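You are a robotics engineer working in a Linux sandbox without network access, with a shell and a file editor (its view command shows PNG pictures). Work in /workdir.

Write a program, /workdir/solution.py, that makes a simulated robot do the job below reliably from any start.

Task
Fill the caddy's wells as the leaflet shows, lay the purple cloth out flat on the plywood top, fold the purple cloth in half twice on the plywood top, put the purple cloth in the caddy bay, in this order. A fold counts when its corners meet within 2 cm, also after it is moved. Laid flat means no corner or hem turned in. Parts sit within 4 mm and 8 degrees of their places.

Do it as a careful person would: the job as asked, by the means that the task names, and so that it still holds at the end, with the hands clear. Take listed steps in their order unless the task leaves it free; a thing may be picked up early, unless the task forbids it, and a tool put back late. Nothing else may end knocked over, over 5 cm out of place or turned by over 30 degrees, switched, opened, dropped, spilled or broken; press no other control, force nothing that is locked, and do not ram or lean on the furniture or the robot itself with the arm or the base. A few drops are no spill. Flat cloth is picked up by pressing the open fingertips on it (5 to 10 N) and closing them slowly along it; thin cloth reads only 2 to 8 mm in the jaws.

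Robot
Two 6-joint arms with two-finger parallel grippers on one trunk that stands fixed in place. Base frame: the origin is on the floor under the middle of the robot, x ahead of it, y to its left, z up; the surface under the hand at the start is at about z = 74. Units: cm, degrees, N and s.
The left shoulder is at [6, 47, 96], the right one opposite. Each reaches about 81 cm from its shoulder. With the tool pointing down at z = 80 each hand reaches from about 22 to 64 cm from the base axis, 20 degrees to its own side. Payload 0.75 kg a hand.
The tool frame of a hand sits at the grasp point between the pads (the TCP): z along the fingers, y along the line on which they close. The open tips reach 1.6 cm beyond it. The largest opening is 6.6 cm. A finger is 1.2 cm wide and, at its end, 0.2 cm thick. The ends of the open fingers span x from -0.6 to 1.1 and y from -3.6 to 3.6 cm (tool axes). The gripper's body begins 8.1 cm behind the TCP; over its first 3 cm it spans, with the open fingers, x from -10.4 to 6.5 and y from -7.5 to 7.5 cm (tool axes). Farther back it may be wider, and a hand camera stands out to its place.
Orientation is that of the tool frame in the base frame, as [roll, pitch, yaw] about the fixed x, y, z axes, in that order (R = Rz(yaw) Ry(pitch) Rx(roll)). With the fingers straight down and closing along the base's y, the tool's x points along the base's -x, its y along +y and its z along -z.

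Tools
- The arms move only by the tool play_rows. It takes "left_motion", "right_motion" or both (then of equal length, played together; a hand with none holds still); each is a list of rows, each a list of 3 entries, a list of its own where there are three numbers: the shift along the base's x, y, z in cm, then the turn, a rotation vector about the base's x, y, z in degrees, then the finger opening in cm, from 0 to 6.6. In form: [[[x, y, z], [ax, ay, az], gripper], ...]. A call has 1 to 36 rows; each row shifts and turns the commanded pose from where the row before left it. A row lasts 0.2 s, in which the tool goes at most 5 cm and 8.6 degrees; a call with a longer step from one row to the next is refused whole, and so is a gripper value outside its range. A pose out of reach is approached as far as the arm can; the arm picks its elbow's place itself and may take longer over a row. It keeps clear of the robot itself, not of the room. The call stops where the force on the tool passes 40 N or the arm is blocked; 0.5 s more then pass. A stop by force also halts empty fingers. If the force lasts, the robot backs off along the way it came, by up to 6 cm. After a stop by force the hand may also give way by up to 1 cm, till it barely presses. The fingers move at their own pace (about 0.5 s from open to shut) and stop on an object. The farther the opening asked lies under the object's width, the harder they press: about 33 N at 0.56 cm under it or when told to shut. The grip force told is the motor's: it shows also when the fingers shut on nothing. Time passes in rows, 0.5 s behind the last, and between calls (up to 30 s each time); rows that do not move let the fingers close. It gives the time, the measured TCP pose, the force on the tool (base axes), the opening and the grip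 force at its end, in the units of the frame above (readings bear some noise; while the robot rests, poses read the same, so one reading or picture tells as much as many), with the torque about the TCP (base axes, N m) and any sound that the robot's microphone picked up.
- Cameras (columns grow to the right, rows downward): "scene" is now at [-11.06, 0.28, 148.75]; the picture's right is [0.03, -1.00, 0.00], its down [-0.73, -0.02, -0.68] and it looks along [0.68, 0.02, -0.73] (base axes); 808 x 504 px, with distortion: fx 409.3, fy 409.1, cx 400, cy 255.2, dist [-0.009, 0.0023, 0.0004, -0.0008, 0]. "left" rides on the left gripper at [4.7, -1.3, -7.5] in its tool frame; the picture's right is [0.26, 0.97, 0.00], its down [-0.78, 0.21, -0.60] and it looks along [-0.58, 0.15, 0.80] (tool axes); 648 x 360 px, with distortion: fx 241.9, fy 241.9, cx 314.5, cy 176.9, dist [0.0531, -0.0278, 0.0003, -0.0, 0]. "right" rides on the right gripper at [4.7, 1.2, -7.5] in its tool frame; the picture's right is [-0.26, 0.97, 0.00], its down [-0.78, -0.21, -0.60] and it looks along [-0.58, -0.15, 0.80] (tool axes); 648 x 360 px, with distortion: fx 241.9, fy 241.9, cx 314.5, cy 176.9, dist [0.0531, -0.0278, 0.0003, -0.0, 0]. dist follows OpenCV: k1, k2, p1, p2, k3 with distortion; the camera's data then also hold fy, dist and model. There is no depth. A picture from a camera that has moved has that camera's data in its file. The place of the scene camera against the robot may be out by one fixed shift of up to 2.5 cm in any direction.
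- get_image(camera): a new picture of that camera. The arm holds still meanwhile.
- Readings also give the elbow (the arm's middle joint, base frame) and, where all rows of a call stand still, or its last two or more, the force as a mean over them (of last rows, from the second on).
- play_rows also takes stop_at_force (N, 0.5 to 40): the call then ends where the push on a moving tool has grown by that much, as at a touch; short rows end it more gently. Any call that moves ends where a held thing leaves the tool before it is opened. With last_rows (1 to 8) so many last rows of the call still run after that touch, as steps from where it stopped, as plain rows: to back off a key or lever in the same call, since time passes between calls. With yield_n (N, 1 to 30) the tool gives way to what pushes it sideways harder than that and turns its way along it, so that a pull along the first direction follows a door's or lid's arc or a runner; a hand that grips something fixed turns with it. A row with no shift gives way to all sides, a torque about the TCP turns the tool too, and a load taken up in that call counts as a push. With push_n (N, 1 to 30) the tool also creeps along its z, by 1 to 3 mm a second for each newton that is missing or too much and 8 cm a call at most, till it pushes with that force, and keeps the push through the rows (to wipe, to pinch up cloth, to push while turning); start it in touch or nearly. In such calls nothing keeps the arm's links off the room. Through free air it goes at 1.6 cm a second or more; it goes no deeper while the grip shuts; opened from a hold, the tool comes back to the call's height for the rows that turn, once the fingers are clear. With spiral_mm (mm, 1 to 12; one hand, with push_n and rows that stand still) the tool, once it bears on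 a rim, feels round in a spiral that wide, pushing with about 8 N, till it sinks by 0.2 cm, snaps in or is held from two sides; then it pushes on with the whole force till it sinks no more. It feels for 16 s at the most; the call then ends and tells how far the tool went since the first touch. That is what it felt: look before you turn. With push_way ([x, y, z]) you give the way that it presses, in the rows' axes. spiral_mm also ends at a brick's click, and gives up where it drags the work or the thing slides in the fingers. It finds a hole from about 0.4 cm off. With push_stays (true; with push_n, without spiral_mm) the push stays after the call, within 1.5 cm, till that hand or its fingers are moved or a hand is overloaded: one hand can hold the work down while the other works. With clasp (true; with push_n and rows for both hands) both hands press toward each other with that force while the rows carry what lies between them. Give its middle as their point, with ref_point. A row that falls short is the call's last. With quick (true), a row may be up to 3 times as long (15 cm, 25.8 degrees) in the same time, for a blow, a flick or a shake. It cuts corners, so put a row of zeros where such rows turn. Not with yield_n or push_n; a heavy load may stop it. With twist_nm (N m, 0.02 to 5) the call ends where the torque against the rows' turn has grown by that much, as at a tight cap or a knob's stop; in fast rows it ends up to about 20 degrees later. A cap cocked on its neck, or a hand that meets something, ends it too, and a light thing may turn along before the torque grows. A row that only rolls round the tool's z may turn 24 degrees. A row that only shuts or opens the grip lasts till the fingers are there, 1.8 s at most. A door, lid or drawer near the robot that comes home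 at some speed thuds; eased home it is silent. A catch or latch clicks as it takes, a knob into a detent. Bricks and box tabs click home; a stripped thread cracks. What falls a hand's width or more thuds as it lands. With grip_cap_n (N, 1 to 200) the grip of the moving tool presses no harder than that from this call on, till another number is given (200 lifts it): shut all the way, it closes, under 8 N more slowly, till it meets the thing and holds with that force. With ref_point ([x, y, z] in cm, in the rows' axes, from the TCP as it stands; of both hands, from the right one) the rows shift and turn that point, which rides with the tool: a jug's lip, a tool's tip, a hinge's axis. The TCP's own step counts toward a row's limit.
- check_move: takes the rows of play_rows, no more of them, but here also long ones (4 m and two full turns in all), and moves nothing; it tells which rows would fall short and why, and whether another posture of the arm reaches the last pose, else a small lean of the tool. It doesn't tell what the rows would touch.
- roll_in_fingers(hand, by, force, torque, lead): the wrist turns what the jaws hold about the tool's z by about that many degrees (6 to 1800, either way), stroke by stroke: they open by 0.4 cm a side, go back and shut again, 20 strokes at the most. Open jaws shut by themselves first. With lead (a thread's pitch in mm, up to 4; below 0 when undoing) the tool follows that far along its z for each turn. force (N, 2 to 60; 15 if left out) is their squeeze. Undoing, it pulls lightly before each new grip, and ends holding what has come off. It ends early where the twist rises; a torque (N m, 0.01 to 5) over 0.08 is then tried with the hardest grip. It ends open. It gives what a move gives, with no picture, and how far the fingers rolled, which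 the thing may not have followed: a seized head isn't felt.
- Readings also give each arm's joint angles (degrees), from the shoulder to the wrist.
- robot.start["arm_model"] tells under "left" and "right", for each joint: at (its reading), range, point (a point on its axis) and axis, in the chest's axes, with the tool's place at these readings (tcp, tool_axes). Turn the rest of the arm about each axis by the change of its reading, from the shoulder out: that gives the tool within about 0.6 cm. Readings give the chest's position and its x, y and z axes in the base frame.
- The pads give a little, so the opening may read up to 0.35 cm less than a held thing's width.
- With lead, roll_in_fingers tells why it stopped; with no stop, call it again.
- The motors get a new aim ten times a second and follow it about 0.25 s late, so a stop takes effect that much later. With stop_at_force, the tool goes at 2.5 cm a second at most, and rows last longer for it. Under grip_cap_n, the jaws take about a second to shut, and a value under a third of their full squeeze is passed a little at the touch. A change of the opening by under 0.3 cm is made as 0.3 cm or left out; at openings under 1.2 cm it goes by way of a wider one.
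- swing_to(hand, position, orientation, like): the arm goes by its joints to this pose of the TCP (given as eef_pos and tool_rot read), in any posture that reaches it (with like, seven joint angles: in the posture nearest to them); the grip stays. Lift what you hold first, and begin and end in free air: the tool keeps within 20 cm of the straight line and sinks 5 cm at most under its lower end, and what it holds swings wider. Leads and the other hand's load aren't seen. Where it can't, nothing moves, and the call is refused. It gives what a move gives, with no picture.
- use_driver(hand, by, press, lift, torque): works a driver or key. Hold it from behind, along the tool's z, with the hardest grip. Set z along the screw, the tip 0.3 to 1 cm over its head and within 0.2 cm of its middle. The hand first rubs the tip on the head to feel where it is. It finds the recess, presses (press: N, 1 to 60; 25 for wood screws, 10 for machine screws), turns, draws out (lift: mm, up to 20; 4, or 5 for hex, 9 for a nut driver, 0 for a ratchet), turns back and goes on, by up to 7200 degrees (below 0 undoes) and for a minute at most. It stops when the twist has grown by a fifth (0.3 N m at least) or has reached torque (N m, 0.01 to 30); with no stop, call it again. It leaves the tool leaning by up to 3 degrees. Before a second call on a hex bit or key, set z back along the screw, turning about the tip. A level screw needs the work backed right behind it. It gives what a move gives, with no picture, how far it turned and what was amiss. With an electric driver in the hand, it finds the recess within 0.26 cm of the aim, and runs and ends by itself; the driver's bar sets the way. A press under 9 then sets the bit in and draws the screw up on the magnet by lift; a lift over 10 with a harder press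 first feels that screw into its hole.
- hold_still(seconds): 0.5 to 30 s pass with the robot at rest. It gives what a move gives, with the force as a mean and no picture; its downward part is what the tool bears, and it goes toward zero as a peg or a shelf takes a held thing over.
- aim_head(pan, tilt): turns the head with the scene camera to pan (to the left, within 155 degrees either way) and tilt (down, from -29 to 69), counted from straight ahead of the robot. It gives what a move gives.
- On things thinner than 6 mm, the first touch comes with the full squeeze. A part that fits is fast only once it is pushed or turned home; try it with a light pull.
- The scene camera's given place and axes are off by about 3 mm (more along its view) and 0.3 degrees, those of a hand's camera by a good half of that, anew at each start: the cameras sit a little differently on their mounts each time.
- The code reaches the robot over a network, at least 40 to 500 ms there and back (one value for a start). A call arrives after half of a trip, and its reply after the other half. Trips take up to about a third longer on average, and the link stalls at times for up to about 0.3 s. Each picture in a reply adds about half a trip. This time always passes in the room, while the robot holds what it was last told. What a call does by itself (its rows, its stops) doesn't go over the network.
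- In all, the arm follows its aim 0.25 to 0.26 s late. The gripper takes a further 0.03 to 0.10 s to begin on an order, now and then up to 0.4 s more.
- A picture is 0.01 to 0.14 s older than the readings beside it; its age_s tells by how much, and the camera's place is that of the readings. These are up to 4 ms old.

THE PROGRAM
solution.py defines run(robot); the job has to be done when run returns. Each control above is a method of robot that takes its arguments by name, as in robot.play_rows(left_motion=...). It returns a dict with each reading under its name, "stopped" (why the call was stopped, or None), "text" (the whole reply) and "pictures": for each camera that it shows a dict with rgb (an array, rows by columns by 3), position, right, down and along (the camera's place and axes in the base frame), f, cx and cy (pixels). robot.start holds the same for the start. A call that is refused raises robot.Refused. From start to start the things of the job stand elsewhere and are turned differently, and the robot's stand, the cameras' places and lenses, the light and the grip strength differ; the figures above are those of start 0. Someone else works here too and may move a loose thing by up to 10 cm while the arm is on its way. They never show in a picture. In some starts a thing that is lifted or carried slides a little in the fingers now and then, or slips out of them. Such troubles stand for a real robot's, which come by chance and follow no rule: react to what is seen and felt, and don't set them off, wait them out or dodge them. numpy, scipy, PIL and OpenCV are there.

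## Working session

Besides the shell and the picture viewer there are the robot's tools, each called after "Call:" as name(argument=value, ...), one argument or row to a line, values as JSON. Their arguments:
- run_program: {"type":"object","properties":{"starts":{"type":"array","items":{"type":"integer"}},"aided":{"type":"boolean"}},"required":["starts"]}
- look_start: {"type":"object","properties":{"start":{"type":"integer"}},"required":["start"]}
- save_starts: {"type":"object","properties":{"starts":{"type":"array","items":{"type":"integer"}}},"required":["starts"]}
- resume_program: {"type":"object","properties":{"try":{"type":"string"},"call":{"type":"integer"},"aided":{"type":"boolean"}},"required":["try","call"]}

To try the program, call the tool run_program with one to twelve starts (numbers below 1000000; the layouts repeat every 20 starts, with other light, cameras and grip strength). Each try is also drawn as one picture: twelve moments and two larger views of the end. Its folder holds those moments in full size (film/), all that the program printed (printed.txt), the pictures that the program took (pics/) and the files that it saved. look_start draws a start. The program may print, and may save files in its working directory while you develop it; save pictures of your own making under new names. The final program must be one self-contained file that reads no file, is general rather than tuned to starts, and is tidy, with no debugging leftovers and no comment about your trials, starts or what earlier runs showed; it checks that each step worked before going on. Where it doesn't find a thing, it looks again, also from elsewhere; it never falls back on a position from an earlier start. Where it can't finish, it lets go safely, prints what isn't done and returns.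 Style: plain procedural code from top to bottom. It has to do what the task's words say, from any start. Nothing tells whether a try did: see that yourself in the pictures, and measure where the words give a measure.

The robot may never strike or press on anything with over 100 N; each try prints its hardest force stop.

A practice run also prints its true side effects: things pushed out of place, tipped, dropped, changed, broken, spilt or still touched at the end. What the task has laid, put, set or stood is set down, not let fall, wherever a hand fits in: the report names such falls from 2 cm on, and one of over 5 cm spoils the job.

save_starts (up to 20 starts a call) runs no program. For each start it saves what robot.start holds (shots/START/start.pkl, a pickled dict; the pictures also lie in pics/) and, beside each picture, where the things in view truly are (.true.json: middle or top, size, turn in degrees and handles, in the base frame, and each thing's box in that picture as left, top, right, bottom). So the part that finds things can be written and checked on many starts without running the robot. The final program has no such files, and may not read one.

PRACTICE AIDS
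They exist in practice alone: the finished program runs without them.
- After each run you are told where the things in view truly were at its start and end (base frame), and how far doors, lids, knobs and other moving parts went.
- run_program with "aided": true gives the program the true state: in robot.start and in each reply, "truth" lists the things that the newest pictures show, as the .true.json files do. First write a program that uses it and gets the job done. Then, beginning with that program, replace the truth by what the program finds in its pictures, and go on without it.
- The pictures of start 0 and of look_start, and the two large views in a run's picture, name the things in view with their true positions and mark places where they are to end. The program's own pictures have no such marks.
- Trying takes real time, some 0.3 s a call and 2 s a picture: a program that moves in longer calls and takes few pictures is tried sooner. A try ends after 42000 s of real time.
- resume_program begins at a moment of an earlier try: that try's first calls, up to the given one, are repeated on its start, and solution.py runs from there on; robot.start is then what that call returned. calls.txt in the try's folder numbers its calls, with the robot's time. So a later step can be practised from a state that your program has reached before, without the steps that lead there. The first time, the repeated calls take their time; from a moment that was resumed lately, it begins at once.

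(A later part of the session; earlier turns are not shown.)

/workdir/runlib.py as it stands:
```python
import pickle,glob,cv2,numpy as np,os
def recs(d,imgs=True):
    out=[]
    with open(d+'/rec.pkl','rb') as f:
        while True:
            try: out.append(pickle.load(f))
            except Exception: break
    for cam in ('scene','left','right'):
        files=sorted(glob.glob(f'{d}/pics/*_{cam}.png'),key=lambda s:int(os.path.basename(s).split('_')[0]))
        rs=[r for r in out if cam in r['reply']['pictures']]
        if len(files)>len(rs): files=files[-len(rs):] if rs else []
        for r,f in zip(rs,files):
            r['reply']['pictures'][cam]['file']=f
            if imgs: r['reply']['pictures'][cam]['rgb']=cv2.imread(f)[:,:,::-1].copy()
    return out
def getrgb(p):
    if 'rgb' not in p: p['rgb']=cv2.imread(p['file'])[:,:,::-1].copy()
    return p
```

```bash
cd /workdir && cat src/clothsee.py src/motion.py
```

```text
# -------------------------------------------------------- seeing the cloth

CLOTH_SIDE = 30.0
HALF = CLOTH_SIDE / 2


def neutral_of(cam):
    """The camera's colour cast, read from the grey things in the picture."""
    values = tints(cam, 0)[::3, ::3].reshape(-1, 2)
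    neutral = np.zeros(2)
    for width in (0.2, 0.12, 0.08):
        near = values[np.linalg.norm(values - neutral, axis=1) < width]
        if len(near) > 100:
            neutral = np.median(near, 0)
    return neutral.astype(np.float32)


def purple_mask(cam):
    """The pixels of the largest purple thing in the picture."""
    red, blue = np.moveaxis(tints(cam, neutral_of(cam)), 2, 0)
    loose = cv2.morphologyEx(((blue > 0.08) & (red > 0.03)).astype(np.uint8), cv2.MORPH_OPEN, np.ones((2, 2), np.uint8))
    loose = np.roll(loose, (-1, -1), (0, 1)) | loose
    loose &= ((blue > 0.08) & (red > 0.03))
    count, labels = cv2.connectedComponents(cv2.morphologyEx(loose, cv2.MORPH_CLOSE, np.ones((3, 3), np.uint8)))
    sure = np.bincount(labels[(blue > 0.3) & (red > 0.14) & (red < blue + 0.15)], minlength=count)
    sure[0] = 0
    return ndimage.binary_fill_holes((sure > max(40, 0.15 * sure.max()))[labels]).astype(np.uint8)


def outline_of(cam, z):
    """The cloth's outline on the level plane z: points 0.25 cm apart, anticlockwise; None if it isn't in view."""
    smooth = cv2.GaussianBlur(cv2.resize(purple_mask(cam) * 255, None, fx=3, fy=3, interpolation=cv2.INTER_LINEAR), (0, 0), 1.2)
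    contours, _ = cv2.findContours((smooth > 110).astype(np.uint8), cv2.RETR_EXTERNAL, cv2.CHAIN_APPROX_NONE)
    if not contours:
        return None
    points = on_plane(cam, (max(contours, key=cv2.contourArea)[:, 0] - 1) / 3, z)[:, :2]
    if cv2.contourArea(points.astype(np.float32), True) < 0:
        points = points[::-1]
    points = ndimage.gaussian_filter1d(points, 1.5, axis=0, mode="wrap")
    along = np.r_[0, np.cumsum(np.linalg.norm(np.roll(points, -1, 0) - points, axis=1))]
    steps = np.arange(0, along[-1], 0.25)
    return np.stack([np.interp(steps, along[:-1], points[:, k], period=along[-1]) for k in (0, 1)], 1)


def area_of(outline):
    return cv2.contourArea(outline.astype(np.float32))


def middle_of(outline):
    moments = cv2.moments(outline.astype(np.float32))
    return np.array([moments["m10"], moments["m01"]]) / max(moments["m00"], 1e-6)


def tips_of(outline, arm=3.5, bluntest=142):
    """The outline's outward corners: place, opening angle and the direction into the cloth."""
    span = int(arm / 0.25)
    ahead, behind = np.roll(outline, -span, 0) - outline, np.roll(outline, span, 0) - outline
    angle = np.degrees(np.arctan2(ahead[:, 0] * behind[:, 1] - ahead[:, 1] * behind[:, 0], np.sum(ahead * behind, 1))) % 360
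    found = np.flatnonzero((angle == ndimage.minimum_filter1d(angle, span + 1, mode="wrap")) & (angle < bluntest))
    return [{"xy": outline[k], "angle": float(angle[k]), "inward": heading(ahead[k]) + angle[k] / 2, "index": int(k)}
            for k in found]


def squares_for(outline, seen):
    """Where the cloth would lie with its flaps opened, as middles and yaws: the likeliest first, then those nearly as likely."""
    tangent = np.roll(outline, -4, 0) - np.roll(outline, 4, 0)
    tangent /= np.maximum(np.linalg.norm(tangent, axis=1, keepdims=True), 1e-6)
    found = []
    for yaw in np.arange(-45, 45, 1.0):
        points, along = turned(outline, -yaw), np.abs(turned(tangent, -yaw))
        choices = []
        for values, slant in zip(points.T, along.T):
            shifts = np.array([values.min() + HALF, values.max() - HALF])[:, None] + np.outer([1, -1], np.arange(-0.2, 1.5, 0.1))
            beyond = np.abs(values - shifts[..., None]) - HALF
            on_hems = 0.25 * np.sum(np.exp(-(beyond / 0.7) ** 2) * (slant < 0.3) * seen - np.clip(beyond - 0.8, 0, 3), -1)
            choices.append([(merits.max(), tried[np.argmax(merits)]) for merits, tried in zip(on_hems, shifts)])
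        found += [(a + b, yaw, x, y) for a, x in choices[0] for b, y in choices[1]]
    found.sort(reverse=True)
    return [(turned([x, y], yaw), yaw) for score, yaw, x, y in found
            if score > found[0][0] - 5 and not 0 < abs(wrap(yaw - found[0][1], 90)) < 5]


def normals_of(outline, span=12):
    ahead = np.roll(outline, -span, 0) - np.roll(outline, span, 0)
    return turned(ahead / np.maximum(np.linalg.norm(ahead, axis=1, keepdims=True), 1e-6), -90)


def lacks_of(outline, middle, yaw):
    """How far each point of the outline has to move outward to get to this square's hems."""
    points, normals = turned(outline - middle, -yaw), turned(normals_of(outline), -yaw)
    return np.maximum(np.min((HALF - np.sign(normals) * points) / np.maximum(np.abs(normals), 1e-3), 1), 0)


def depths_in(outline, points):
    contour = outline.astype(np.float32)
    return np.array([cv2.pointPolygonTest(contour, (float(x), float(y)), True) for x, y in points])


def edge_along(points, axis, expected, across, span):
    """Where on an axis an edge lies, read within span of a place across it, from the points nearest to that; nan if it isn't seen."""
    off = np.abs(points[:, 1 - axis] - across)
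    near = np.flatnonzero((np.abs(points[:, axis] - expected) < 2.0) & (off < span))
    return np.median(points[near[np.argsort(off[near])[:32]], axis]) if len(near) >= 8 else np.nan


def look_at_cloth(job):
    """The cloth's outline as the head sees it with the hands out of the way; None if it isn't found."""
    rot = tool_rot(np.clip(heading(-aimed_pose(job, "left")[1][:, 0]), -60, 60))
    cross_to(job, "left", (PARK["left"] + [4, 0, -2], rot), rest=2)
    resync(job, ["left"])
    cam = scene_look(job)
    return outline_of(cam, job["table"] + 0.2)


def close_outline(job, hand, target, distance, rot):
    """The cloth's outline in the hand's camera, which looks at target; which of its points are true edges; and the picture."""
    poses = [viewing_pose(job, hand, at_height(target, job["table"]), distance, tool_rot(heading(-rot[:, 0]), tilt))
             for tilt in sorted(range(-30, 41, 5), key=abs)]
    cross_to(job, hand, max(poses, key=lambda pose: min(joint_margin(joints_at(job, hand, *pose)), 2)), FULL_OPEN, rest=2)
    resync(job, [hand])
    return outline_in_hand(job, hand)


def outline_in_hand(job, hand):
    cam = hand_look(job, hand)
    outline = outline_of(cam, job["table"] + 0.2)
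    if outline is None:
        return np.zeros((0, 2)), np.zeros(0, bool), cam
    cam["hidden"] = cv2.dilate(cam["hidden"], np.ones((7, 7), np.uint8))
    seen = visible(cam, project(cam, np.c_[outline, np.full(len(outline), job["table"] + 0.2)]))
    return outline, ndimage.minimum_filter1d(seen, 5, mode="wrap"), cam


def edge_in_hand(job, cam, x, covered):
    """The y of the top's left edge at x, as this picture shows it to both sides of the cloth, which may cover so much of each."""
    expected, offsets = left_edge(job, x), np.arange(-3, 3.01, 0.1)
    places = lattice(x + np.r_[-13:-covered:0.3, covered:16:0.3], expected + offsets, [job["table"]])
    pixels = project(cam, places).reshape(-1, len(offsets), 2)
    pixels = pixels[visible(cam, pixels).all(1)]
    if len(pixels) < 8:
        note("edge unseen")
        return expected
    woodiness = np.median(sample(tints(cam, 0), pixels) @ unit(WOOD_TINT), 0)
    fall = -ndimage.gaussian_filter1d(woodiness, 2, order=1)[10:-10]
    note("edge", offsets[10 + np.argmax(fall)], fall.max(), len(pixels))
    return expected + offsets[10 + np.argmax(fall)] * (fall.max() > 0.012)


# ------------------------------------------------------------------ moving

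HANDS = ("left", "right")
PARK = {"left": np.array([28.0, 58.0, 106.0]), "right": np.array([28.0, -62.0, 106.0])}
FULL_OPEN, LONGEST_REACH = 6.6, 59.6
TIP = np.array([0.65, 0.0, 1.55])


def take_readings(job, reply):
    for hand in HANDS:
        pos, rot = reading(reply, hand)
        job[hand].update(read=(pos, rot), q=inverse(hand, pos, rot), opening=reply[hand + "_opening"],
                         force=np.array(reply[hand + "_contact_force"], float))
    job["time"] = reply["t"]


def new_job(robot):
    job = {"robot": robot, "table": 74.0, "light": {}, "loose": {}, "seated": set(), "leaflet": None}
    for hand in HANDS:
        pos, rot = reading(robot.start, hand)
        cam = camera_of(robot.start["pictures"][hand])
        job[hand] = {"grip": FULL_OPEN, "errors": np.zeros(len(ERROR_SPREAD)), "sightings": [],
                     "mount": (rot.T @ (cam["pos"] - pos), cam["axes"] @ rot)}
    take_readings(job, robot.start)
    for hand in HANDS:
        forget_command(job, hand)
    return job


def tool_pose(job, hand):
    return true_pose(hand, job[hand]["errors"], job[hand]["q"])


def aimed_pose(job, hand):
    return true_pose(hand, job[hand]["errors"], inverse(hand, *job[hand]["aim"]))


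def joints_at(job, hand, pos, rot):
    return joints_for(hand, job[hand]["errors"], np.asarray(pos, float), rot)


def joint_lead(q, slack):
    """How far beyond q the joints must be told to go, against their load and their friction; slack is the way each last turned."""
    dip, roll, bend = np.radians([q[1] + q[2] - 90, q[3], q[4]])
    on_elbow = 1.2 * np.cos(dip) + 0.23 * (np.cos(dip) * np.cos(bend) - np.sin(dip) * np.sin(bend) * np.cos(roll))
    on_shoulder = 0.68 * math.sin(math.radians(q[1] + ELBOW_OFFSET)) + on_elbow / 3
    return slack * [0.12, 0.12 + 0.72 * abs(on_shoulder), 0.32, 0.1, 0.15, 0.15] - [0, 1.3 * on_shoulder, 0.39 * on_elbow, 0, 0, 0]


def forget_command(job, hand):
    """Take the arm to be told to stay where it is, as it is after a stop."""
    arm, slack = job[hand], np.array([0.0, 1, 1, 0, 0, 0])
    arm.update(aim=arm["read"], slack=slack, lead=joint_lead(arm["q"], slack))


def led_rows(arm, hand, rows, moving):
    """The rows to send so that the arm follows the given ones, each with the arm's state after it.

    A move gets one more row in front, which takes up the joints' friction."""
    aims = [arm["aim"]]
    for shift, turn, _ in rows:
        aims.append((aims[-1][0] + shift, rot_vec(turn) @ aims[-1][1]))
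    joints = np.array([inverse(hand, *aim) for aim in aims])
    steps = [(k + 1, joints[k + 1] - joints[k], row[2]) for k, row in enumerate(rows)]
    slack, lead = arm["slack"], arm["lead"]
    command = forward(hand, joints[0] + lead)
    sent = []
    for k, turning, grip in [(0, *steps[0][1:])] * moving + steps:
        slack = np.clip(slack + turning / 0.05, -1, 1)
        lacking = (joint_lead(joints[k], slack) - lead) * moving
        for share in (1.0, 0.6, 0.3, 0.0):
            pos, rot = forward(hand, joints[k] + lead + share * lacking)
            shift, turn = pos - command[0], vec_rot(rot @ command[1].T)
            excess = max(np.linalg.norm(shift) / 4.97, np.linalg.norm(turn) / 8.55, 1.0)
            if excess == 1.0:
                break
        lead, command = lead + share * lacking, (pos, rot)
        sent.append(([(shift / excess).round(4).tolist(), (turn / excess).round(4).tolist(), float(grip)],
                     {"aim": aims[k], "slack": slack, "lead": lead, "grip": grip}))
    return sent


def play_together(job, motions, **options):
    """Play rows on one or both hands and keep track of where they are aimed. Gives why it stopped early, or None."""
    moving = any(np.any(shift) or np.any(turn) for rows in motions.values() for shift, turn, _ in rows)
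    sent = {hand: led_rows(job[hand], hand, rows, moving) for hand, rows in motions.items()}
    for first in range(0, len(next(iter(sent.values()))), 36):
        chunks = {hand: steps[first:first + 36] for hand, steps in sent.items()}
        reply = job["robot"].play_rows(**options, **{hand + "_motion": [row for row, _ in steps] for hand, steps in chunks.items()})
        take_readings(job, reply)
        job["text"] = reply["text"]  # DEV
        stopped = reply["stopped"] or ("out of reach" if "out of reach" in reply["text"] else None)
        for hand, steps in chunks.items():
            arm = job[hand]
            arm.update(steps[-1][1])
            if "push_n" in options:
                arm["aim"] = (at_height(arm["aim"][0], arm["read"][0][2]), arm["aim"][1])
            if stopped or np.linalg.norm(arm["aim"][0] - arm["read"][0]) > 6.0:
                if not stopped: note("ASTRAY", hand, arm["aim"][0], arm["read"][0])  # DEV
                forget_command(job, hand)
        if stopped:
            note("STOPPED", list(motions), stopped[:90], [(tool_pose(job, h)[0].round(1), job[h]["force"]) for h in motions])
            return stopped
    return None


def play(job, hand, rows, **options):
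    return play_together(job, {hand: rows}, **options)


def still_rows(grip, count):
    return [(np.zeros(3), np.zeros(3), grip)] * count


def leg_poses(hand, start_q, goal_q, count):
    """Poses along a straight line of the TCP, the tool turning as the joints would, kept within the arm's reach."""
    start, goal = forward(hand, start_q)[0], forward(hand, goal_q)[0]
    poses = []
    for share in np.arange(1, count + 1) / count:
        rot = forward(hand, start_q + (goal_q - start_q) * share)[1]
        pos = start + (goal - start) * share
        wrist = pos - rot[:, 2] * HAND_LENGTH - SHOULDER[hand]
        poses.append((pos - unit(wrist) * max(0.0, np.linalg.norm(wrist) - LONGEST_REACH), rot))
    return poses


def leg_rows(hand, aim, goal_q, count, grip):
    poses = [aim] + leg_poses(hand, inverse(hand, *aim), goal_q, count)
    return [(b[0] - a[0], vec_rot(b[1] @ a[1].T), grip) for a, b in zip(poses, poses[1:])], poses[-1]


def move_together(job, paths, grips=None, step=4.0, turn=7.5, rest=0, **options):
    """Take one or both tools through lists of true poses, leg by leg, with at most step cm and turn degrees a row."""
    grips = {hand: job[hand]["grip"] for hand in paths} | (grips or {})
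    aims = {hand: job[hand]["aim"] for hand in paths}
    motions = {hand: [] for hand in paths}
    for goals in zip(*paths.values()):
        joints = {hand: joints_at(job, hand, *goal) for hand, goal in zip(paths, goals)}
        count = 1
        while True:
            legs = {hand: leg_rows(hand, aims[hand], joints[hand], count, grips[hand]) for hand in paths}
            excess = max(max(np.linalg.norm(shift) / step, np.linalg.norm(swing) / turn)
                         for rows, _ in legs.values() for shift, swing, _ in rows)
            if excess <= 1.0 or count > 200:
                break
            count = max(count + 1, int(count * excess))
        for hand, (rows, aim) in legs.items():
            motions[hand] += rows
            aims[hand] = aim
    return play_together(job, {hand: rows + still_rows(grips[hand], rest) for hand, rows in motions.items()}, **options)


def move(job, hand, poses, grip=None, **options):
    return move_together(job, {hand: poses}, None if grip is None else {hand: grip}, **options)


def set_grip(job, hand, grip, rows=2, **options):
    return play(job, hand, still_rows(grip, rows), **options)


def resync(job, hands, gain=1.0):
    """Count further moves from where the resting hands have got to, which takes out their lag."""
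    for hand in hands:
        (pos, rot), (read_pos, read_rot) = job[hand]["aim"], job[hand]["read"]
        job[hand]["aim"] = (pos + gain * (read_pos - pos), rot_vec(gain * vec_rot(read_rot @ rot.T)) @ rot)


def arrive(job, poses, tolerance, tries=3, **options):
    """Bring the hands to these poses, correcting until they are within tolerance of them in the level."""
    for _ in range(tries):
        stopped = move_together(job, {hand: [pose] for hand, pose in poses.items()}, rest=2, **options)
        miss = max(np.linalg.norm((tool_pose(job, hand)[0] - pose[0])[:2]) for hand, pose in poses.items())
        note("arrive", [(tool_pose(job, hand)[0] - pose[0]).round(2).tolist() for hand, pose in poses.items()])
        resync(job, poses, 0.8)
        if miss < tolerance or stopped:
            break
    return miss


def raised(pose, height):
    return pose[0] + height * UP, pose[1]


def backed(pose, distance):
    return pose[0] - distance * pose[1][:, 2], pose[1]


def run_up(job, hand, pose, onward):
    """A pose short of this one, from which every joint arrives turning the way that it will go on."""
    q = joints_at(job, hand, *pose)
    way = joints_at(job, hand, *onward) - q
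    return true_pose(hand, job[hand]["errors"], q - np.where(way > -0.05, 1, -1) * np.maximum(np.abs(way), 0.4))


def withdraw(job, hand, poses, step=2.5):
    """Take the hand out into free air, and make sure that it has got there."""
    move(job, hand, poses, step=step, rest=2)
    short = np.linalg.norm(aimed_pose(job, hand)[0] - tool_pose(job, hand)[0])
    note("withdrawn", tool_pose(job, hand)[0] - aimed_pose(job, hand)[0])
    resync(job, [hand])
    if short > 0.6:
        move(job, hand, poses[-1:], rest=1)


def joint_path(job, hand, start, goal):
    """Poses from start to goal along which every joint turns evenly."""
    first, last = joints_at(job, hand, *start), joints_at(job, hand, *goal)
    probes = [forward(hand, first + (last - first) * share) for share in np.linspace(0, 1, 9)]
    count = max(max(np.linalg.norm(b[0] - a[0]) / 4.2, np.linalg.norm(vec_rot(b[1] @ a[1].T)) / 7.6)
                for a, b in zip(probes, probes[1:])) * 8
    shares = np.linspace(0, 1, int(count) + 2)[1:]
    return [true_pose(hand, job[hand]["errors"], first + (last - first) * share) for share in shares]


def path_clearance(job, poses, points, without=None):
    placed = np.array([pos + points @ rot.T for pos, rot in poses])
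    return np.minimum(clearance(job, placed, without), ground_clearance(job, placed)).min(1)


def path_margin(job, poses, points, without):
    """By how much a path keeps its distance from things: 2 cm, or less near its ends if they lie nearer."""
    poses = poses[:1] + [pose for a, b in zip(poses, poses[1:]) for pose in (((a[0] + b[0]) / 2, a[1]), b)]
    room = path_clearance(job, poses, points, without)
    places = np.array([pos for pos, _ in poses])
    wanted = [room[end] + 0.15 * np.linalg.norm(places - places[end], axis=1) for end in (0, -1)]
    return np.min(room + 0.15 - np.minimum(np.minimum(*wanted), 2.0))


def cross_to(job, hand, goal, grip=None, load=None, rest=0):
    """Take the hand to goal through free air, round or over what is in the way; load is a held part and its pose."""
    points = hand_points(job[hand]["opening"] if load else FULL_OPEN)
    if load:
        points = np.vstack([points] + [load[1] + piece_corners(piece) @ load[2].T for piece in PARTS[load[0]]])
    start = aimed_pose(job, hand)
    halfway = true_pose(hand, job[hand]["errors"], (joints_at(job, hand, *start) + joints_at(job, hand, *goal)) / 2)
    best = (-np.inf,)
    for back, up, ends in ((0, 0, 0), (0, 2, 0), (0, 3, 2), (5, 3, 0), (4, 8, 4), (10, 4, 0), (10, 10, 7), (16, 8, 3)):
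        middle = (np.maximum(halfway[0] + [-back, 0, up], [24, -np.inf, 0]), halfway[1])
        stops = [start] + [raised(start, ends)] * (ends > 0) + [middle] * (up > 0) + [raised(goal, ends)] * (ends > 0) + [goal]
        poses = [pose for a, b in zip(stops, stops[1:]) for pose in joint_path(job, hand, a, b)]
        margin = path_margin(job, [start] + poses, points, load and load[0]) - 0.01 * (back + up + ends)
        best = max(best, (margin, poses), key=lambda choice: choice[0])
        if margin > -0.05:
            break
    if up: note("cross", hand, back, up, best[0])  # DEV
    return move(job, hand, best[1], grip, step=4.8, turn=8.3, rest=rest)


def park(job, hand):
    pose = aimed_pose(job, hand)
    if pose[0][2] < job["table"] + 12:
        move(job, hand, [backed(pose, 3), raised(backed(pose, 6), job["table"] + 8 - pose[0][2])])
    cross_to(job, hand, (PARK[hand], tool_rot(0)))


def hand_look(job, hand):
    """A new picture from the hand's camera, placed by what is known of the arm's errors."""
    arm = job[hand]
    cam = camera_of(job["robot"].get_image(camera=hand)["pictures"][hand])
    rot = cam["axes"].T @ arm["mount"][1]
    pos = cam["pos"] - rot @ arm["mount"][0]
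    arm.update(read=(pos, rot), q=inverse(hand, pos, rot))
    cam.update(hidden=finger_mask(cam, pos, rot, arm["opening"]), q=arm["q"], hand=hand, light=job["light"].get(hand))
    return placed_camera(job, cam)


def placed_camera(job, cam):
    arm = job[cam["hand"]]
    pos, axes = true_camera(cam["hand"], arm["errors"], cam["q"], arm["mount"])
    return dict(cam, pos=pos, axes=axes)


def scene_look(job):
    cam = camera_of(job["robot"].get_image(camera="scene")["pictures"]["scene"])
    return dict(moved(cam, job["scene_error"]), light=job["light"].get("scene"))


def viewing_pose(job, hand, target, distance, rot):
    """The tool pose at which the hand's camera sees target clear of the fingers."""
    eye = job[hand]["mount"][0]
    return np.asarray(target, float) - rot @ (unit([-0.3, -0.08 * eye[1], 0.95]) * distance + eye), rot
```

```bash
cd /workdir; cat t118.py; python3 t118.py 058 064 2>&1 | cut -c1-260
```

```text
# fold 1: far minus near corner (length from the pinch, outward shift) at each stage, for each hand; strip sizes
import re,ast,glob,sys,numpy as np
from t71 import arr
for d in sorted(sum([glob.glob('runs/%s_start*'%r) for r in sys.argv[1:]],[])):
    L=open(d+'/log.txt').read().split('\n');st={};pos={};strip=meas=None
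    for l in L:
        if 'GAPS flat' in l:
            c=arr(l);m=c.mean(0);pos={('F' if c[i,0]>m[0] else 'N')+('L' if c[i,1]>m[1] else 'R'):'ABCD'[i] for i in range(4)};st={};meas=None;flat=c
        m=re.search(r'FLAPS (gathered 1|tent 1|hang 1|laid 1) (\w+) tip (\[.*?\]) hold ([\d.]+) (.*) top',l)
        if m: st[m[1][:4],m[2][0].upper()]=({k:np.array(ast.literal_eval(v)) for k,v in re.findall(r'([A-D])(\[.*?\])',m[5])},ast.literal_eval(m[3]),float(m[4]))
        if 'STRIP' in l: strip=[float(x) for x in re.findall(r'[\d.]+',l.split('array')[-1])]
        if 'measures [' in l and st and meas is None: meas=ast.literal_eval(l[l.index('measures')+9:])
        if 'GAPS fold1' in l: f1=arr(l)
    if ('laid','R') not in st or len(pos)<4: continue
    out=d[14:]+' '+pos['FL']
    for h,s in (('R',-1),('L',1)):
        out+=' |'+h
        for k in ('gath','tent','hang','laid'):
            C,tip,hold=st[k,h]
            try: f,n=C[pos['F'+h]],C[pos['N'+h]]
            except KeyError: out+='     ?     ';continue
            e={'gath':f[0]+n[0],'tent':f[0]+n[0],'hang':n[2]-f[2],'laid':f[0]-n[0]}[k]
            out+=' %4.1f,%4.1f '%(e,s*(f[1]-n[1]))
        out+='len %4.1f out %.1f h %.2f/%.2f'%(max(f[0],n[0]),s*(f[1]+n[1])/2,st['gath',h][2],hold)
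    print(out,np.round(strip,1),np.round(meas,1))
165 C |R  0.2,-1.0  -0.5,-0.7  -0.7,-0.7   0.2,-0.5 len 13.1 out 1.6 h 0.69/0.20 |L  0.2, 0.6   0.2,-0.2   0.3, 0.3   0.7,-0.1 len 13.5 out 0.9 h 0.20/0.20 [15.4 30. ] [15.1 30. ]
168 A |R -0.5,-0.3  -0.1,-0.0  -1.0,-0.4   0.7,-0.5 len 13.0 out 2.5 h 0.67/0.22 |L  0.2, 0.1   0.2,-0.1   0.0, 0.2   0.4, 0.2 len 13.6 out 0.7 h 0.70/0.22 [15.3 30.3] [14.8 30.4]
169 D |R  0.1, 0.2   0.0,-0.1  -0.2, 0.4   0.3,-0.0 len 13.2 out 2.1 h 0.24/0.23 |L  0.8,-0.1   0.7, 0.4   0.6,-0.2   0.3,-0.1 len 13.3 out 1.2 h 0.83/0.23 [15.4 30.2] [15.2 30.1]
171 A |R -0.1,-0.8  -0.4,-0.8  -1.5,-0.1  -0.9,-0.8 len 13.0 out 2.1 h 0.21/0.21 |L  0.7, 0.7   0.7, 0.5   0.0, 0.3   0.5, 0.4 len 13.7 out 1.1 h 0.23/0.23 [15.3 30.3] [14.6 30.3]
172 C |R -0.8,-0.3  -0.7,-0.3  -1.1,-0.1  -0.1,-0.7 len 12.8 out 1.1 h 0.23/0.23 |L  0.3, 0.2   0.2, 0.2   0.2, 0.6   0.7, 0.3 len 13.2 out 1.2 h 0.23/0.23 [15.2 30.2] [15.2 30.5]
174 D |R -1.1, 0.4  -0.7, 0.5  -2.4,-0.1  -1.2, 0.6 len 12.8 out 2.6 h 0.25/0.25 |L  0.6,-0.4   0.5,-0.4   0.1,-0.7   0.6,-0.6 len 13.6 out 0.7 h 0.25/0.25 [15.1 30.3] [15.2 30.2]
177 B |R  0.0,-0.2   0.6,-0.3   0.6, 0.2   0.3, 0.6 len 13.5 out 2.2 h 0.81/0.21 |L  0.1, 0.2  -0.2, 0.4   0.3,-0.8   0.8,-0.6 len 13.2 out 0.9 h 0.67/0.16 [15.2 30.2] [14.8 30.1]
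178 B |R -1.4, 1.0  -1.8, 0.9   0.3, 0.2  -0.7, 0.5 len 12.3 out 2.6 h 0.23/0.24 |L -0.4,-1.3  -0.1,-1.4  -0.8,-0.4   0.1,-1.0 len 13.0 out 0.3 h 0.20/0.20 [15.2 30.3] [15.3 29.9]
180 B |R -2.3, 1.1  -1.8, 1.1  -0.5, 0.4  -0.5, 0.4 len 12.2 out 2.2 h 0.22/0.22 |L  0.4,-1.4   0.3,-1.0  -0.7,-0.4   0.2,-0.6 len 13.3 out 0.6 h 0.73/0.17 [15.1 30.5] [15.  30.3]
183 B |R  0.3, 0.6   0.4, 0.5   0.8, 1.1   0.6, 0.4 len 13.6 out 1.4 h 0.30/0.30 |L  0.0,-0.6   0.2,-0.3   0.0,-0.7   0.6,-0.3 len 13.5 out 1.1 h 0.23/0.23 [15.3 30.5] [14.6 30.3]
200 B |R -2.8, 0.7  -2.1, 1.0  -0.3, 0.6  -1.4, 0.9 len 12.9 out 1.9 h 0.24/0.24 |L  0.1,-1.3  -0.3,-1.3  -0.1,-0.5   1.1,-1.2 len 13.0 out 0.9 h 0.66/0.17 [15.1 30.5] [15.  30.5]
201 D |R -0.4,-0.4  -0.2,-0.7  -0.4, 0.4   0.1,-0.2 len 12.8 out 1.8 h 0.24/0.23 |L -0.9,-0.1  -1.3, 0.4  -0.5,-0.7   0.1,-0.5 len 13.0 out 0.8 h 0.72/0.20 [15.2 30.2] [15.1 30. ]
203 B |R  0.4,-0.3   1.1,-1.0   0.1,-0.9   1.9,-1.5 len 12.9 out 2.1 h 0.76/0.22 |L -0.2,-0.1   0.5, 0.8   0.1, 0.3   1.0, 0.9 len 13.3 out 0.1 h 0.70/0.20 [15.3 31. ] [15.2 30.9]
205 D |R -0.1,-0.3  -0.6, 0.1  -0.4,-0.0  -0.1,-0.3 len 13.2 out 0.8 h 0.70/0.23 |L -0.5,-0.5  -0.4,-0.7  -0.3,-0.5   0.3,-0.7 len 13.0 out 0.8 h 0.73/0.21 [15.3 30.1] [15.  30.1]
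207 D |R  0.0, 0.7   0.2, 0.5  -0.3, 0.7   0.4, 0.2 len 13.3 out 2.0 h 0.25/0.25 |L -1.0,-1.7  -0.8,-1.2  -0.6,-1.0  -0.1,-1.1 len 12.6 out 0.1 h 0.22/0.22 [15.2 30.3] [14.9 30. ]
208 B |R  0.0,-0.2  -0.1, 0.1  -0.5, 0.5   0.3, 0.1 len 12.9 out 2.2 h 0.23/0.23 |L -0.2, 0.4  -0.2, 0.0  -0.2,-0.4   0.4,-0.5 len 12.9 out 0.4 h 0.70/0.23 [15.3 30.2] [14.9 30.2]
209 D |R  0.1,-0.2   0.4,-0.3  -0.3, 0.5   0.3, 0.2 len 13.1 out 2.4 h 0.65/0.20 |L -0.2,-0.2  -0.2, 0.0  -0.4,-0.6   0.0,-0.8 len 12.8 out 0.7 h 0.72/0.23 [15.5 30.3] [15.  30.1]
211 C |R -0.5,-1.0  -0.6,-1.0  -1.0,-0.4   0.0,-0.7 len 12.9 out 1.6 h 0.25/0.25 |L  0.2,-0.1  -0.8,-0.2  -0.4, 0.1   0.2,-0.6 len 13.1 out 0.8 h 0.87/0.25 [15.1 30.2] [15.1 30.1]
214 A |R -0.1,-0.8   0.0,-0.8  -1.0,-0.3   0.1,-0.3 len 13.1 out 2.5 h 0.19/0.19 |L  0.1, 0.2  -0.3, 0.2  -0.2, 0.0   0.3,-0.4 len 13.2 out 1.0 h 0.70/0.21 [15.3 30.2] [15.  30.3]
215 D |R -0.1, 0.2  -1.0,-0.2   0.2,-0.0  -0.1,-0.1 len 13.0 out 0.9 h 0.65/0.23 |L -0.5,-0.6  -1.2,-0.3  -0.6, 0.0   0.2,-0.2 len 13.0 out 0.8 h 0.76/0.23 [15.3 30.3] [15.2 30.1]
217 B |R  0.3,-0.8  -0.3,-0.4  -0.5, 0.5   0.0,-0.1 len 13.0 out 2.2 h 0.22/0.22 |L -0.9, 0.4  -0.4,-0.1  -0.6,-0.8   0.3,-0.5 len 13.3 out 0.8 h 0.22/0.22 [15.1 30.2] [14.8 30.1]
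218 A |R  0.3,-1.4   0.0,-1.3  -1.2,-0.9  -0.1,-0.7 len 13.5 out 0.8 h 0.70/0.22 |L  0.7, 0.5   0.5, 0.5  -0.4, 0.2   0.0,-0.2 len 13.3 out 1.2 h 0.70/0.22 [15.3 30.2] [15.1 30.2]
```

```bash
cd /workdir && cat t113.py; python3 t113.py 064 2>&1 | cut -c1-220; ls runs | tail -30; ls runs/064_start200 runs/064_start200/pics | head -100 | tr '\n' ' '
```

```text
# t113.py batch.. : the four corners (NR FR FL NL) from their mean after fold 1 / fold 2 / at the end, in the packet's axes (x across, y outward along), and the worst gap 3D/2D
import re,ast,glob,sys,numpy as np
from t71 import arr
G=[]
for d in sorted(sum([glob.glob('runs/%s_start*'%r) for r in sys.argv[1:]],[])):
    L=open(d+'/log.txt').read().split('\n');st={};pos={}
    for l in L:
        if 'GAPS flat' in l:
            c=arr(l);m=c.mean(0);pos={('F' if c[i,0]>m[0] else 'N')+('L' if c[i,1]>m[1] else 'R'):i for i in range(4)};st={}
        for t in ('fold1','fold2','end'):
            if 'GAPS '+t in l: st[t]=arr(l)
    if len(st)<3 or len(pos)<4: continue
    o=[pos[p] for p in ('NR','FR','FL','NL')];out=d[9+5:]
    f=st['fold1'][o];out+=' R(%4.1f %4.1f) L(%4.1f %4.1f)'%(f[1,0]-f[0,0],f[0,1]-f[1,1],f[2,0]-f[3,0],f[2,1]-f[3,1])
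    g=[]
    for t,sx,sy in(('fold2',1,-1),('end',-1,1)):
        c=st[t][o];c=(c-c[:2].mean(0))*[sx,sy,1]
        D=np.linalg.norm(c[:,None]-c,axis=2).max();E=np.linalg.norm((c[:,None]-c)[...,:2],axis=2).max();g+=[D,E]
        out+=' | x %s y %s z %s %.1f/%.1f%s'%(*[' '.join('%4.1f'%v for v in c[1:,k]) for k in range(3)],D,E,'*' if D>2.0 else ' ')
    print(out);G.append(g)
G=np.array(G);print(len(G),'fail 3D',((G[:,0]>2)|(G[:,2]>2)).sum(),'2D',((G[:,1]>2)|(G[:,3]>2)).sum(),np.median(G,0).round(2))
200 R(-1.3  0.9) L( 1.2 -1.2) | x -0.6 -0.4 -1.2 y  0.5  1.1  1.5 z  0.0  0.0  1.3 2.9/2.6* | x -0.5 -0.4 -1.0 y  0.4  0.3  0.2 z  0.0  0.2  1.5 2.2/1.6*
201 R( 0.1 -0.2) L( 0.1 -0.5) | x  0.0 -0.2 -0.4 y -0.1  0.9  1.0 z  0.2  0.0  0.8 1.3/1.2  | x -0.0 -0.0  0.1 y -0.1  0.6  0.2 z  0.1  0.1  0.9 1.1/0.7 
203 R( 1.9 -1.5) L( 1.0  0.9) | x  1.0  1.1  0.3 y -0.5  2.2  1.1 z  0.0  0.4  0.8 2.7/2.7* | x  1.1  1.7  1.2 y -0.5  0.8 -0.8 z  0.0  0.5  0.7 2.8/2.7*
205 R(-0.1 -0.3) L( 0.3 -0.7) | x -0.1  0.0  0.0 y -0.1  0.8  1.1 z  0.1 -0.1  0.4 1.2/1.2  | x -0.1  0.1  0.2 y -0.1  0.4  0.3 z  0.1  0.0  0.5 0.7/0.5 
207 R( 0.3  0.2) L(-0.2 -1.1) | x  0.2 -0.8 -0.6 y  0.0  2.8  3.5 z  0.0  0.3  1.8 4.1/3.6* | x  0.1 -0.3  0.2 y  0.0 -5.9 -6.3 z  0.3 -0.6  0.7 6.4/6.3*
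208 R( 0.3  0.1) L( 0.4 -0.5) | x  0.1 -0.2 -0.4 y  0.0  0.5  0.3 z  0.1  0.0  1.6 1.8/0.6  | x  0.1  0.1  0.1 y  0.0 -0.2 -0.9 z  0.0  0.2  1.5 1.7/0.9 
209 R( 0.3  0.2) L( 0.0 -0.8) | x  0.1  0.2 -0.1 y  0.1 -0.1  0.1 z  0.1  0.3  0.6 0.7/0.4  | x  0.1  0.3  0.3 y  0.2 -0.4 -0.7 z  0.1  0.1  0.6 1.0/0.9 
211 R( 0.0 -0.6) L( 0.2 -0.6) | x  0.0  0.4  0.1 y -0.1  0.6  1.1 z  0.1  0.1  0.2 1.2/1.2  | x  0.2  0.2  0.2 y -0.2  0.1 -0.3 z  0.0  0.2  0.5 0.8/0.6 
214 R( 0.1 -0.3) L( 0.3 -0.4) | x  0.0 -0.3 -0.6 y -0.0  0.1 -0.3 z  0.0  0.1  1.2 1.4/0.7  | x  0.2 -0.2  0.1 y  0.1 -0.1 -1.0 z  0.1  0.2  0.7 1.3/1.1 
215 R(-0.1 -0.1) L( 0.1 -0.3) | x -0.0  0.6  0.6 y -0.0  1.0  1.1 z  0.1  0.3  0.5 1.3/1.3  | x -0.1  0.6  0.8 y -0.0 -0.0 -0.5 z  0.1  0.5  0.5 1.2/1.0 
217 R( 0.0 -0.1) L( 0.3 -0.6) | x  0.0  0.4  0.2 y -0.1  0.5  0.5 z  0.1  0.3  1.0 1.2/0.7  | x -0.0  0.5  0.4 y -0.0  0.1 -0.2 z  0.1  0.3  0.9 1.1/0.5 
218 R(-0.1 -0.7) L( 0.0 -0.2) | x -0.0 -0.3 -0.0 y -0.1  0.2  0.0 z  0.2  0.4  0.9 1.1/0.5  | x  0.1 -0.2  0.4 y -0.2 -0.2 -1.1 z  0.2  0.3  1.0 1.7/1.3 
12 fail 3D 3 2D 3 [1.33 1.19 1.24 0.98]
057_start155
058_start165
058_start168
058_start169
058_start171
058_start172
058_start174
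058_start175
058_start177
058_start178
058_start180
058_start181
058_start183
059_start140
060_start155
061_start155
062_start155
063_start155
064_start200
064_start201
064_start203
064_start205
064_start207
064_start208
064_start209
064_start211
064_start214
064_start215
064_start217
064_start218
runs/064_start200: calls.txt film film.png log.txt pics printed.txt rec.pkl solution.py  runs/064_start200/pics: 000_left.json 000_left.png 000_right.json 000_right.png 000_scene.json 000_scene.png 003_scene.json 003_scene.png 006_left.json 006_left.png 008_left.json 008_left.png 010_left.json 010_left.png 013_left.json 013_left.png 016_left.json 016_left.png 018_left.json 018_left.png 022_right.json 022_right.png 025_right.json 025_right.png 027_right.json 027_right.png 030_right.json 030_right.png 032_right.json 032_right.png 035_right.json 035_right.png 039_right.json 039_right.png 041_right.json 041_right.png 042_scene.json 042_scene.png 045_scene.json 045_scene.png 047_scene.json 047_scene.png 049_left.json 049_left.png 060_scene.json 060_scene.png 062_left.json 062_left.png 072_scene.json 072_scene.png 074_left.json 074_left.png 083_scene.json 083_scene.png 090_scene.json 090_scene.png 097_scene.json 097_scene.png 104_scene.json 104_scene.png 106_left.json 106_left.png 114_scene.json 114_scene.png 116_left.json 116_left.png 125_scene.json 125_scene.png 127_left.json 127_left.png 135_scene.json 135_scene.png 142_scene.json 142_scene.png 149_scene.json 149_scene.png 156_scene.json 156_scene.png 158_left.json 158_left.png 169_scene.json 169_scene.png 171_left.json 171_left.png 173_left.json 173_left.png 175_left.json 175_left.png 182_scene.json 
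```

```bash
cd /workdir && for d in 064_start200 058_start180 058_start178 064_start203 064_start208; do echo == $d; grep -E "SURVEY|GAPS flat|SPOT|\] hem |gathered|FLAPS (tent|hang|laid) 1|lifted|\] touch" runs/$d/log.txt | tac | awk '/GAPS flat/{print; exit} {print}' | tac | cut -c1-250 | head -24; done
```

```text
== 064_start200
[262 570 880] GAPS flat [29.3, 29.5, 28.8, 29.1, 41.3, 41.3] [[52.4, 3.2, 74.1], [51.1, 32.5, 74.5], [22.0, 31.2, 74.4], [23.6, 1.7, 74.5]] top 74.9
[265 580 886] hem right -14.85 14.74 [-14.98, -14.86] width 29.6
[267 584 889] hem left -14.87 14.89 [14.79, 14.66] width 29.76
[267 584 889] SPOT right [38.12, 3.74] to corners [14.28, 31.59, 31.88, 14.66]
[267 584 889] SPOT left [36.77, 30.79] to corners [31.67, 14.44, 14.78, 31.89]
[269 588 891] touch [[0.1, -0.22, 0.64], [0.26, -0.08, 0.72]]
[270 590 894] touch [[-0.12, 0.01, 0.65], [0.06, -0.02, 0.7]]
[271 591 897] touch [[0.14, -0.07, 0.66], [-0.19, -0.14, 0.5]]
[272 593 899] touch [[-0.12, -0.02, 0.61], [0.03, -0.21, 0.47]]
[273 602 924] gathered [([36.76, 30.75, 74.19], 0.66, [-2.7, 0.7, 14.1]), ([38.47, 4.19, 74.42], 0.24, [-3.2, -4.2, 12.6])]
[273 602 924] FLAPS gathered 1 left tip [36.8, 30.8, 74.2] hold 0.66 B[13.1, 0.4, 0.4] C[-13.0, 1.7, 0.2] top 75.9
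[273 602 924] FLAPS gathered 1 right tip [38.5, 4.2, 74.4] hold 0.24 A[10.1, -2.2, 0.0] D[-12.9, -1.5, 0.4] top 75.9
[274 603 928] lifted [[-0.3, -0.2, -0.3], [0.1, -0.3, -1.1]]
[275 604 931] lifted [[-0.0, 0.0, -0.1], [0.0, -0.1, 0.1]]
[275 604 931] FLAPS tent 1 left tip [36.7, 30.8, 75.4] hold 0.17 B[12.9, 0.2, 0.4] C[-13.2, 1.5, 0.2] top 76.7
[275 604 931] FLAPS tent 1 right tip [38.3, 3.9, 75.6] hold 0.24 A[10.7, -2.2, 0.0] D[-12.8, -1.2, 0.4] top 76.7
[276 608 940] FLAPS hang 1 left tip [51.4, 31.7, 89.1] hold 0.17 B[-0.7, 1.4, 1.8] C[-1.5, 1.9, 1.7] top 90.3
[276 608 940] FLAPS hang 1 right tip [50.8, 4.8, 87.7] hold 0.24 A[-1.5, -1.0, 1.1] D[-1.6, -0.4, 0.8] top 90.3
[277 612 950] FLAPS laid 1 left tip [29.0, 31.9, 75.0] hold 0.17 B[13.0, 0.3, 0.6] C[11.9, 1.5, 0.0] top 76.0
[277 612 950] FLAPS laid 1 right tip [28.6, 4.9, 74.9] hold 0.24 A[11.5, -2.4, 0.0] D[12.9, -1.5, 0.0] top 76.0
== 058_start180
[303 650 1068] GAPS flat [29.6, 29.5, 29.5, 29.0, 42.0, 41.2] [[52.2, 3.3, 74.1], [51.5, 32.9, 74.1], [22.5, 33.0, 74.1], [22.7, 3.5, 74.1]] top 75.0
[306 660 1075] hem right -14.98 15.02 [-14.85, -14.96] width 29.99
[308 664 1077] hem left -14.88 14.45 [15.06, 14.71] width 29.33
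[308 664 1077] SPOT right [37.62, 4.69] to corners [14.61, 31.41, 32.1, 15.01]
[308 664 1077] SPOT left [36.91, 31.91] to corners [32.42, 14.58, 14.49, 31.79]
[310 668 1080] touch [[0.32, 0.05, 0.88], [0.32, -0.09, 0.66]]
[311 669 1083] touch [[-0.09, 0.06, 0.75], [0.0, -0.12, 0.44]]
[312 678 1107] gathered [([36.92, 31.88, 74.28], 0.73, [-3.5, 1.7, 15.0]), ([37.86, 5.37, 74.48], 0.22, [3.4, 4.5, 13.6])]
[312 678 1107] FLAPS gathered 1 left tip [36.9, 31.9, 74.3] hold 0.73 B[13.1, 0.2, 0.0] C[-12.7, 1.6, 0.0] top 76.5
[312 678 1107] FLAPS gathered 1 right tip [37.9, 5.4, 74.5] hold 0.22 A[10.7, -2.7, 0.0] D[-13.0, -1.6, 0.0] top 76.5
[313 679 1110] lifted [[0.3, -0.0, -0.3], [0.1, 0.1, -1.0]]
[314 680 1113] lifted [[-0.0, 0.1, -0.1], [0.0, -0.2, -0.4]]
[314 680 1113] FLAPS tent 1 left tip [36.9, 32.0, 75.4] hold 0.17 B[13.2, 0.2, 0.0] C[-12.9, 1.2, 0.0] top 76.7
[314 680 1113] FLAPS tent 1 right tip [37.8, 4.9, 75.2] hold 0.22 A[11.1, -2.3, 0.0] D[-12.9, -1.2, 0.0] top 76.7
[315 684 1122] FLAPS hang 1 left tip [51.2, 32.8, 89.0] hold 0.17 B[-0.2, 0.6, 2.1] C[0.0, 1.0, 1.4] top 90.2
[315 684 1122] FLAPS hang 1 right tip [51.0, 6.0, 88.5] hold 0.22 A[-0.5, -1.8, 2.2] D[-0.5, -1.4, 1.7] top 90.2
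[316 688 1130] FLAPS laid 1 left tip [28.7, 32.9, 75.0] hold 0.17 B[13.3, 0.3, 0.1] C[13.1, 0.9, 0.0] top 76.3
[316 688 1130] FLAPS laid 1 right tip [28.8, 6.0, 75.4] hold 0.22 A[11.7, -2.4, 0.0] D[12.2, -2.0, 0.0] top 76.3
== 058_start178
[152 320 579] GAPS flat [29.3, 29.4, 28.9, 29.1, 41.7, 40.8] [[52.0, 8.0, 74.1], [51.4, 37.3, 75.1], [22.3, 37.3, 74.1], [23.1, 7.9, 74.1]] top 75.1
[155 330 587] hem right -14.69 14.9 [-14.48, -14.73] width 29.59
[157 334 590] hem left -15.04 14.98 [14.83, 14.78] width 30.01
[157 334 590] SPOT right [37.64, 9.83] to corners [14.44, 30.74, 31.51, 14.69]
[157 334 590] SPOT left [37.04, 36.5] to corners [32.14, 14.35, 14.79, 31.8]
[159 338 594] touch [[0.04, 0.21, 0.66], [-0.02, -0.1, 0.6]]
[160 342 613] gathered [([37.19, 36.68, 74.24], 0.2, [-3.7, 1.4, 15.5]), ([37.82, 10.81, 74.63], 0.23, [-8.6, -12.7, 13.0])]
[160 342 613] FLAPS gathered 1 left tip [37.2, 36.7, 74.2] hold 0.2 B[12.6, 0.1, 1.0] C[-13.0, 1.4, 0.0] top 76.3
[160 342 613] FLAPS gathered 1 right tip [37.8, 10.8, 74.6] hold 0.23 A[11.3, -3.3, 0.0] D[-12.7, -2.3, 0.0] top 76.3
[161 343 620] lifted [[0.2, 0.1, -0.3], [0.0, 0.3, -1.0]]
[162 345 626] lifted [[-0.1, 0.1, -0.0], [-0.2, -0.3, -0.9]]
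[163 346 632] lifted [[-0.1, -0.0, -0.1], [0.1, -0.0, -0.1]]
[163 346 632] FLAPS tent 1 left tip [37.0, 36.6, 75.5] hold 0.2 B[12.8, -0.1, 1.0] C[-12.9, 1.3, 0.0] top 76.7
[163 346 632] FLAPS tent 1 right tip [37.8, 10.3, 75.6] hold 0.23 A[11.2, -2.8, 0.0] D[-13.0, -1.9, 0.0] top 76.7
[164 350 646] FLAPS hang 1 left tip [51.4, 37.8, 89.2] hold 0.2 B[1.3, 0.3, 2.4] C[-1.1, 0.7, 1.6] top 90.6
[164 350 646] FLAPS hang 1 right tip [51.1, 11.1, 88.5] hold 0.23 A[0.2, -1.7, 1.5] D[-0.5, -1.5, 1.8] top 90.6
[165 353 662] FLAPS laid 1 left tip [28.9, 37.8, 75.1] hold 0.2 B[13.0, -0.2, 1.2] C[12.9, 0.8, 0.1] top 76.3
[165 353 662] FLAPS laid 1 right tip [28.7, 11.3, 75.3] hold 0.24 A[11.6, -2.9, 0.2] D[12.3, -2.4, 0.2] top 76.3
== 064_start203
[243 558 812] GAPS flat [28.9, 29.2, 29.6, 29.0, 41.0, 41.6] [[17.8, 36.8, 74.1], [46.7, 37.5, 74.5], [47.4, 8.5, 74.2], [18.2, 7.2, 74.3]] top 74.7
[246 570 818] hem right -15.07 14.53 [-15.02, -15.05] width 29.6
[248 574 821] hem left -14.68 15.22 [15.21, 15.1] width 29.91
[248 574 821] SPOT right [32.87, 8.73] to corners [31.84, 31.89, 14.51, 14.77]
[248 574 821] SPOT left [32.45, 36.27] to corners [14.67, 14.29, 31.56, 32.41]
[250 578 824] touch [[0.03, 0.02, 0.69], [0.22, -0.23, 0.59]]
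[251 580 828] touch [[-0.09, 0.0, 0.65], [-0.04, 0.08, 0.77]]
[252 589 855] gathered [([32.54, 36.19, 74.65], 0.7, [-0.3, 0.5, 15.2]), ([32.97, 9.64, 74.36], 0.76, [-1.6, -4.0, 13.1])]
[252 589 855] FLAPS gathered 1 left tip [32.5, 36.2, 74.7] hold 0.7 A[-13.0, 1.1, 0.0] B[12.8, 1.0, 0.4] top 76.3
[252 589 855] FLAPS gathered 1 right tip [33.0, 9.6, 74.4] hold 0.76 C[12.9, -1.7, 0.1] D[-12.5, -2.0, 0.2] top 76.3
[253 591 861] lifted [[0.1, -0.1, -0.3], [0.1, 0.1, -1.2]]
[254 593 865] lifted [[-0.1, -0.0, -0.1], [0.0, -0.2, -0.4]]
[254 593 865] FLAPS tent 1 left tip [32.4, 36.2, 75.4] hold 0.2 A[-12.7, -0.1, 0.0] B[13.2, 0.7, 0.4] top 76.7
[254 593 865] FLAPS tent 1 right tip [32.9, 9.0, 75.2] hold 0.22 C[12.7, -1.2, 0.1] D[-11.6, -2.2, 0.1] top 76.7
[255 597 876] FLAPS hang 1 left tip [51.3, 37.0, 89.3] hold 0.2 A[-0.6, 0.1, 1.4] B[-0.2, 0.4, 1.3] top 90.2
[255 597 876] FLAPS hang 1 right tip [50.9, 10.1, 88.5] hold 0.22 C[-0.3, -1.1, 2.4] D[-1.4, -2.0, 2.5] top 90.2
[256 601 885] FLAPS laid 1 left tip [28.8, 37.3, 75.1] hold 0.2 A[12.3, -0.3, 0.0] B[13.3, 0.6, 0.4] top 76.4
[256 601 885] FLAPS laid 1 right tip [28.6, 10.1, 75.2] hold 0.22 C[12.9, -1.4, 0.1] D[11.0, -2.9, 0.0] top 76.4
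== 064_start208
[232 509 704] GAPS flat [29.1, 29.4, 29.5, 28.7, 41.5, 41.1] [[57.2, 11.0, 74.1], [55.8, 40.1, 75.0], [27.1, 39.5, 74.4], [27.7, 10.1, 74.1]] top 75.0
[235 520 711] hem right -15.11 14.95 [-14.92, -14.93] width 30.06
[237 525 714] hem left -15.13 14.72 [14.91, 14.76] width 29.86
[237 525 714] SPOT right [42.51, 12.42] to corners [14.72, 30.65, 31.14, 15.04]
[237 525 714] SPOT left [41.45, 39.05] to corners [32.19, 14.34, 14.4, 32.11]
[239 529 718] touch [[0.05, 0.13, 0.61], [0.44, -0.12, 1.01]]
[240 531 721] touch [[-0.2, -0.01, 0.5], [-0.18, -0.1, 0.47]]
[241 533 725] touch [[0.16, 0.08, 0.51], [0.04, 0.01, 0.63]]
[242 534 728] touch [[0.03, 0.07, 0.43], [-0.06, 0.02, 0.77]]
[243 543 754] gathered [([41.57, 39.06, 74.33], 0.7, [-3.2, 1.1, 12.5]), ([43.05, 13.13, 74.68], 0.23, [-7.0, -9.5, 13.0])]
[243 543 754] FLAPS gathered 1 left tip [41.6, 39.1, 74.3] hold 0.7 B[12.5, 1.0, 0.9] C[-12.7, 0.6, 0.2] top 76.1
[243 543 754] FLAPS gathered 1 right tip [43.0, 13.1, 74.7] hold 0.23 A[12.6, -2.4, 0.0] D[-12.6, -2.6, 0.0] top 76.1
[244 545 758] lifted [[0.1, 0.2, -0.4], [0.2, 0.2, -1.1]]
[245 546 763] lifted [[-0.2, 0.0, -0.1], [-0.1, -0.4, -0.9]]
[246 548 766] lifted [[0.1, -0.1, 0.1], [0.0, -0.2, -0.3]]
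[246 548 766] FLAPS tent 1 left tip [41.6, 39.0, 75.6] hold 0.23 B[12.5, 0.6, 0.9] C[-12.7, 0.6, 0.3] top 76.7
[246 548 766] FLAPS tent 1 right tip [42.8, 12.6, 75.5] hold 0.23 A[12.6, -2.3, 0.0] D[-12.7, -2.2, 0.0] top 76.7
[247 551 775] FLAPS hang 1 left tip [51.6, 40.1, 89.2] hold 0.23 B[0.1, 0.5, 2.0] C[-1.5, 0.9, 1.8] top 90.4
[247 551 775] FLAPS hang 1 right tip [51.6, 13.4, 88.6] hold 0.23 A[1.8, -1.5, 1.2] D[0.4, -1.0, 0.7] top 90.4
[248 555 786] FLAPS laid 1 left tip [29.2, 40.3, 75.1] hold 0.23 B[12.9, 0.2, 1.0] C[12.5, 0.7, 0.0] top 76.1
[248 555 786] FLAPS laid 1 right tip [29.1, 13.6, 75.3] hold 0.23 A[12.9, -2.3, 0.2] D[12.6, -2.2, 0.0] top 76.1
```

```bash
cd /workdir && cat t86.py; for d in 064_start200 064_start203 064_start208 064_start201 058_start174 058_start178 064_start207 064_start209; do echo $d $(grep -E "STRIP" runs/$d/log.txt | cut -c1-20); done
```

```text
# t86.py scale cols cam run:rec,... : whole pictures (last picture of that camera at or before the record)
import sys,cv2,numpy as np
from runlib import *
ims=[];sc=float(sys.argv[1]);cols=int(sys.argv[2]);cam=sys.argv[3]
for a in sys.argv[4:]:
    d,ks=a.split(':'); R=recs('runs/'+d,False)
    for k in map(int,ks.split(',')):
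        while cam not in R[k]['reply']['pictures']: k-=1
        im=cv2.imread(R[k]['reply']['pictures'][cam]['file'])
        im=cv2.resize(im,None,fx=sc,fy=sc,interpolation=cv2.INTER_CUBIC); im=np.clip(im*(190/np.percentile(im.mean(2),90)),0,255).astype(np.uint8)
        cv2.putText(im,'%s %d'%(d[-3:],k),(3,14),0,.5,(0,255,255),1); ims.append(im)
ims+=[np.zeros_like(ims[0])]*(-len(ims)%cols)
cv2.imwrite('tmp/a.png',np.vstack([np.hstack(ims[i:i+cols]) for i in range(0,len(ims),cols)]))
064_start200 [284 628 965] STRIP
064_start203 [263 618 900] STRIP
064_start208 [255 578 812] STRIP
064_start201 [167 362 486] STRIP
058_start174 [152 333 634] STRIP
058_start178 [172 369 681] STRIP
064_start207 [463 922 1331] STRIP
064_start209 [234 486 681] STRIP
```

```bash
cd /workdir && python3 t86.py 1.2 2 left 064_start200:284 064_start203:263 064_start208:255 064_start201:167 058_start174:152 058_start178:172
```

```text
(no output)
```

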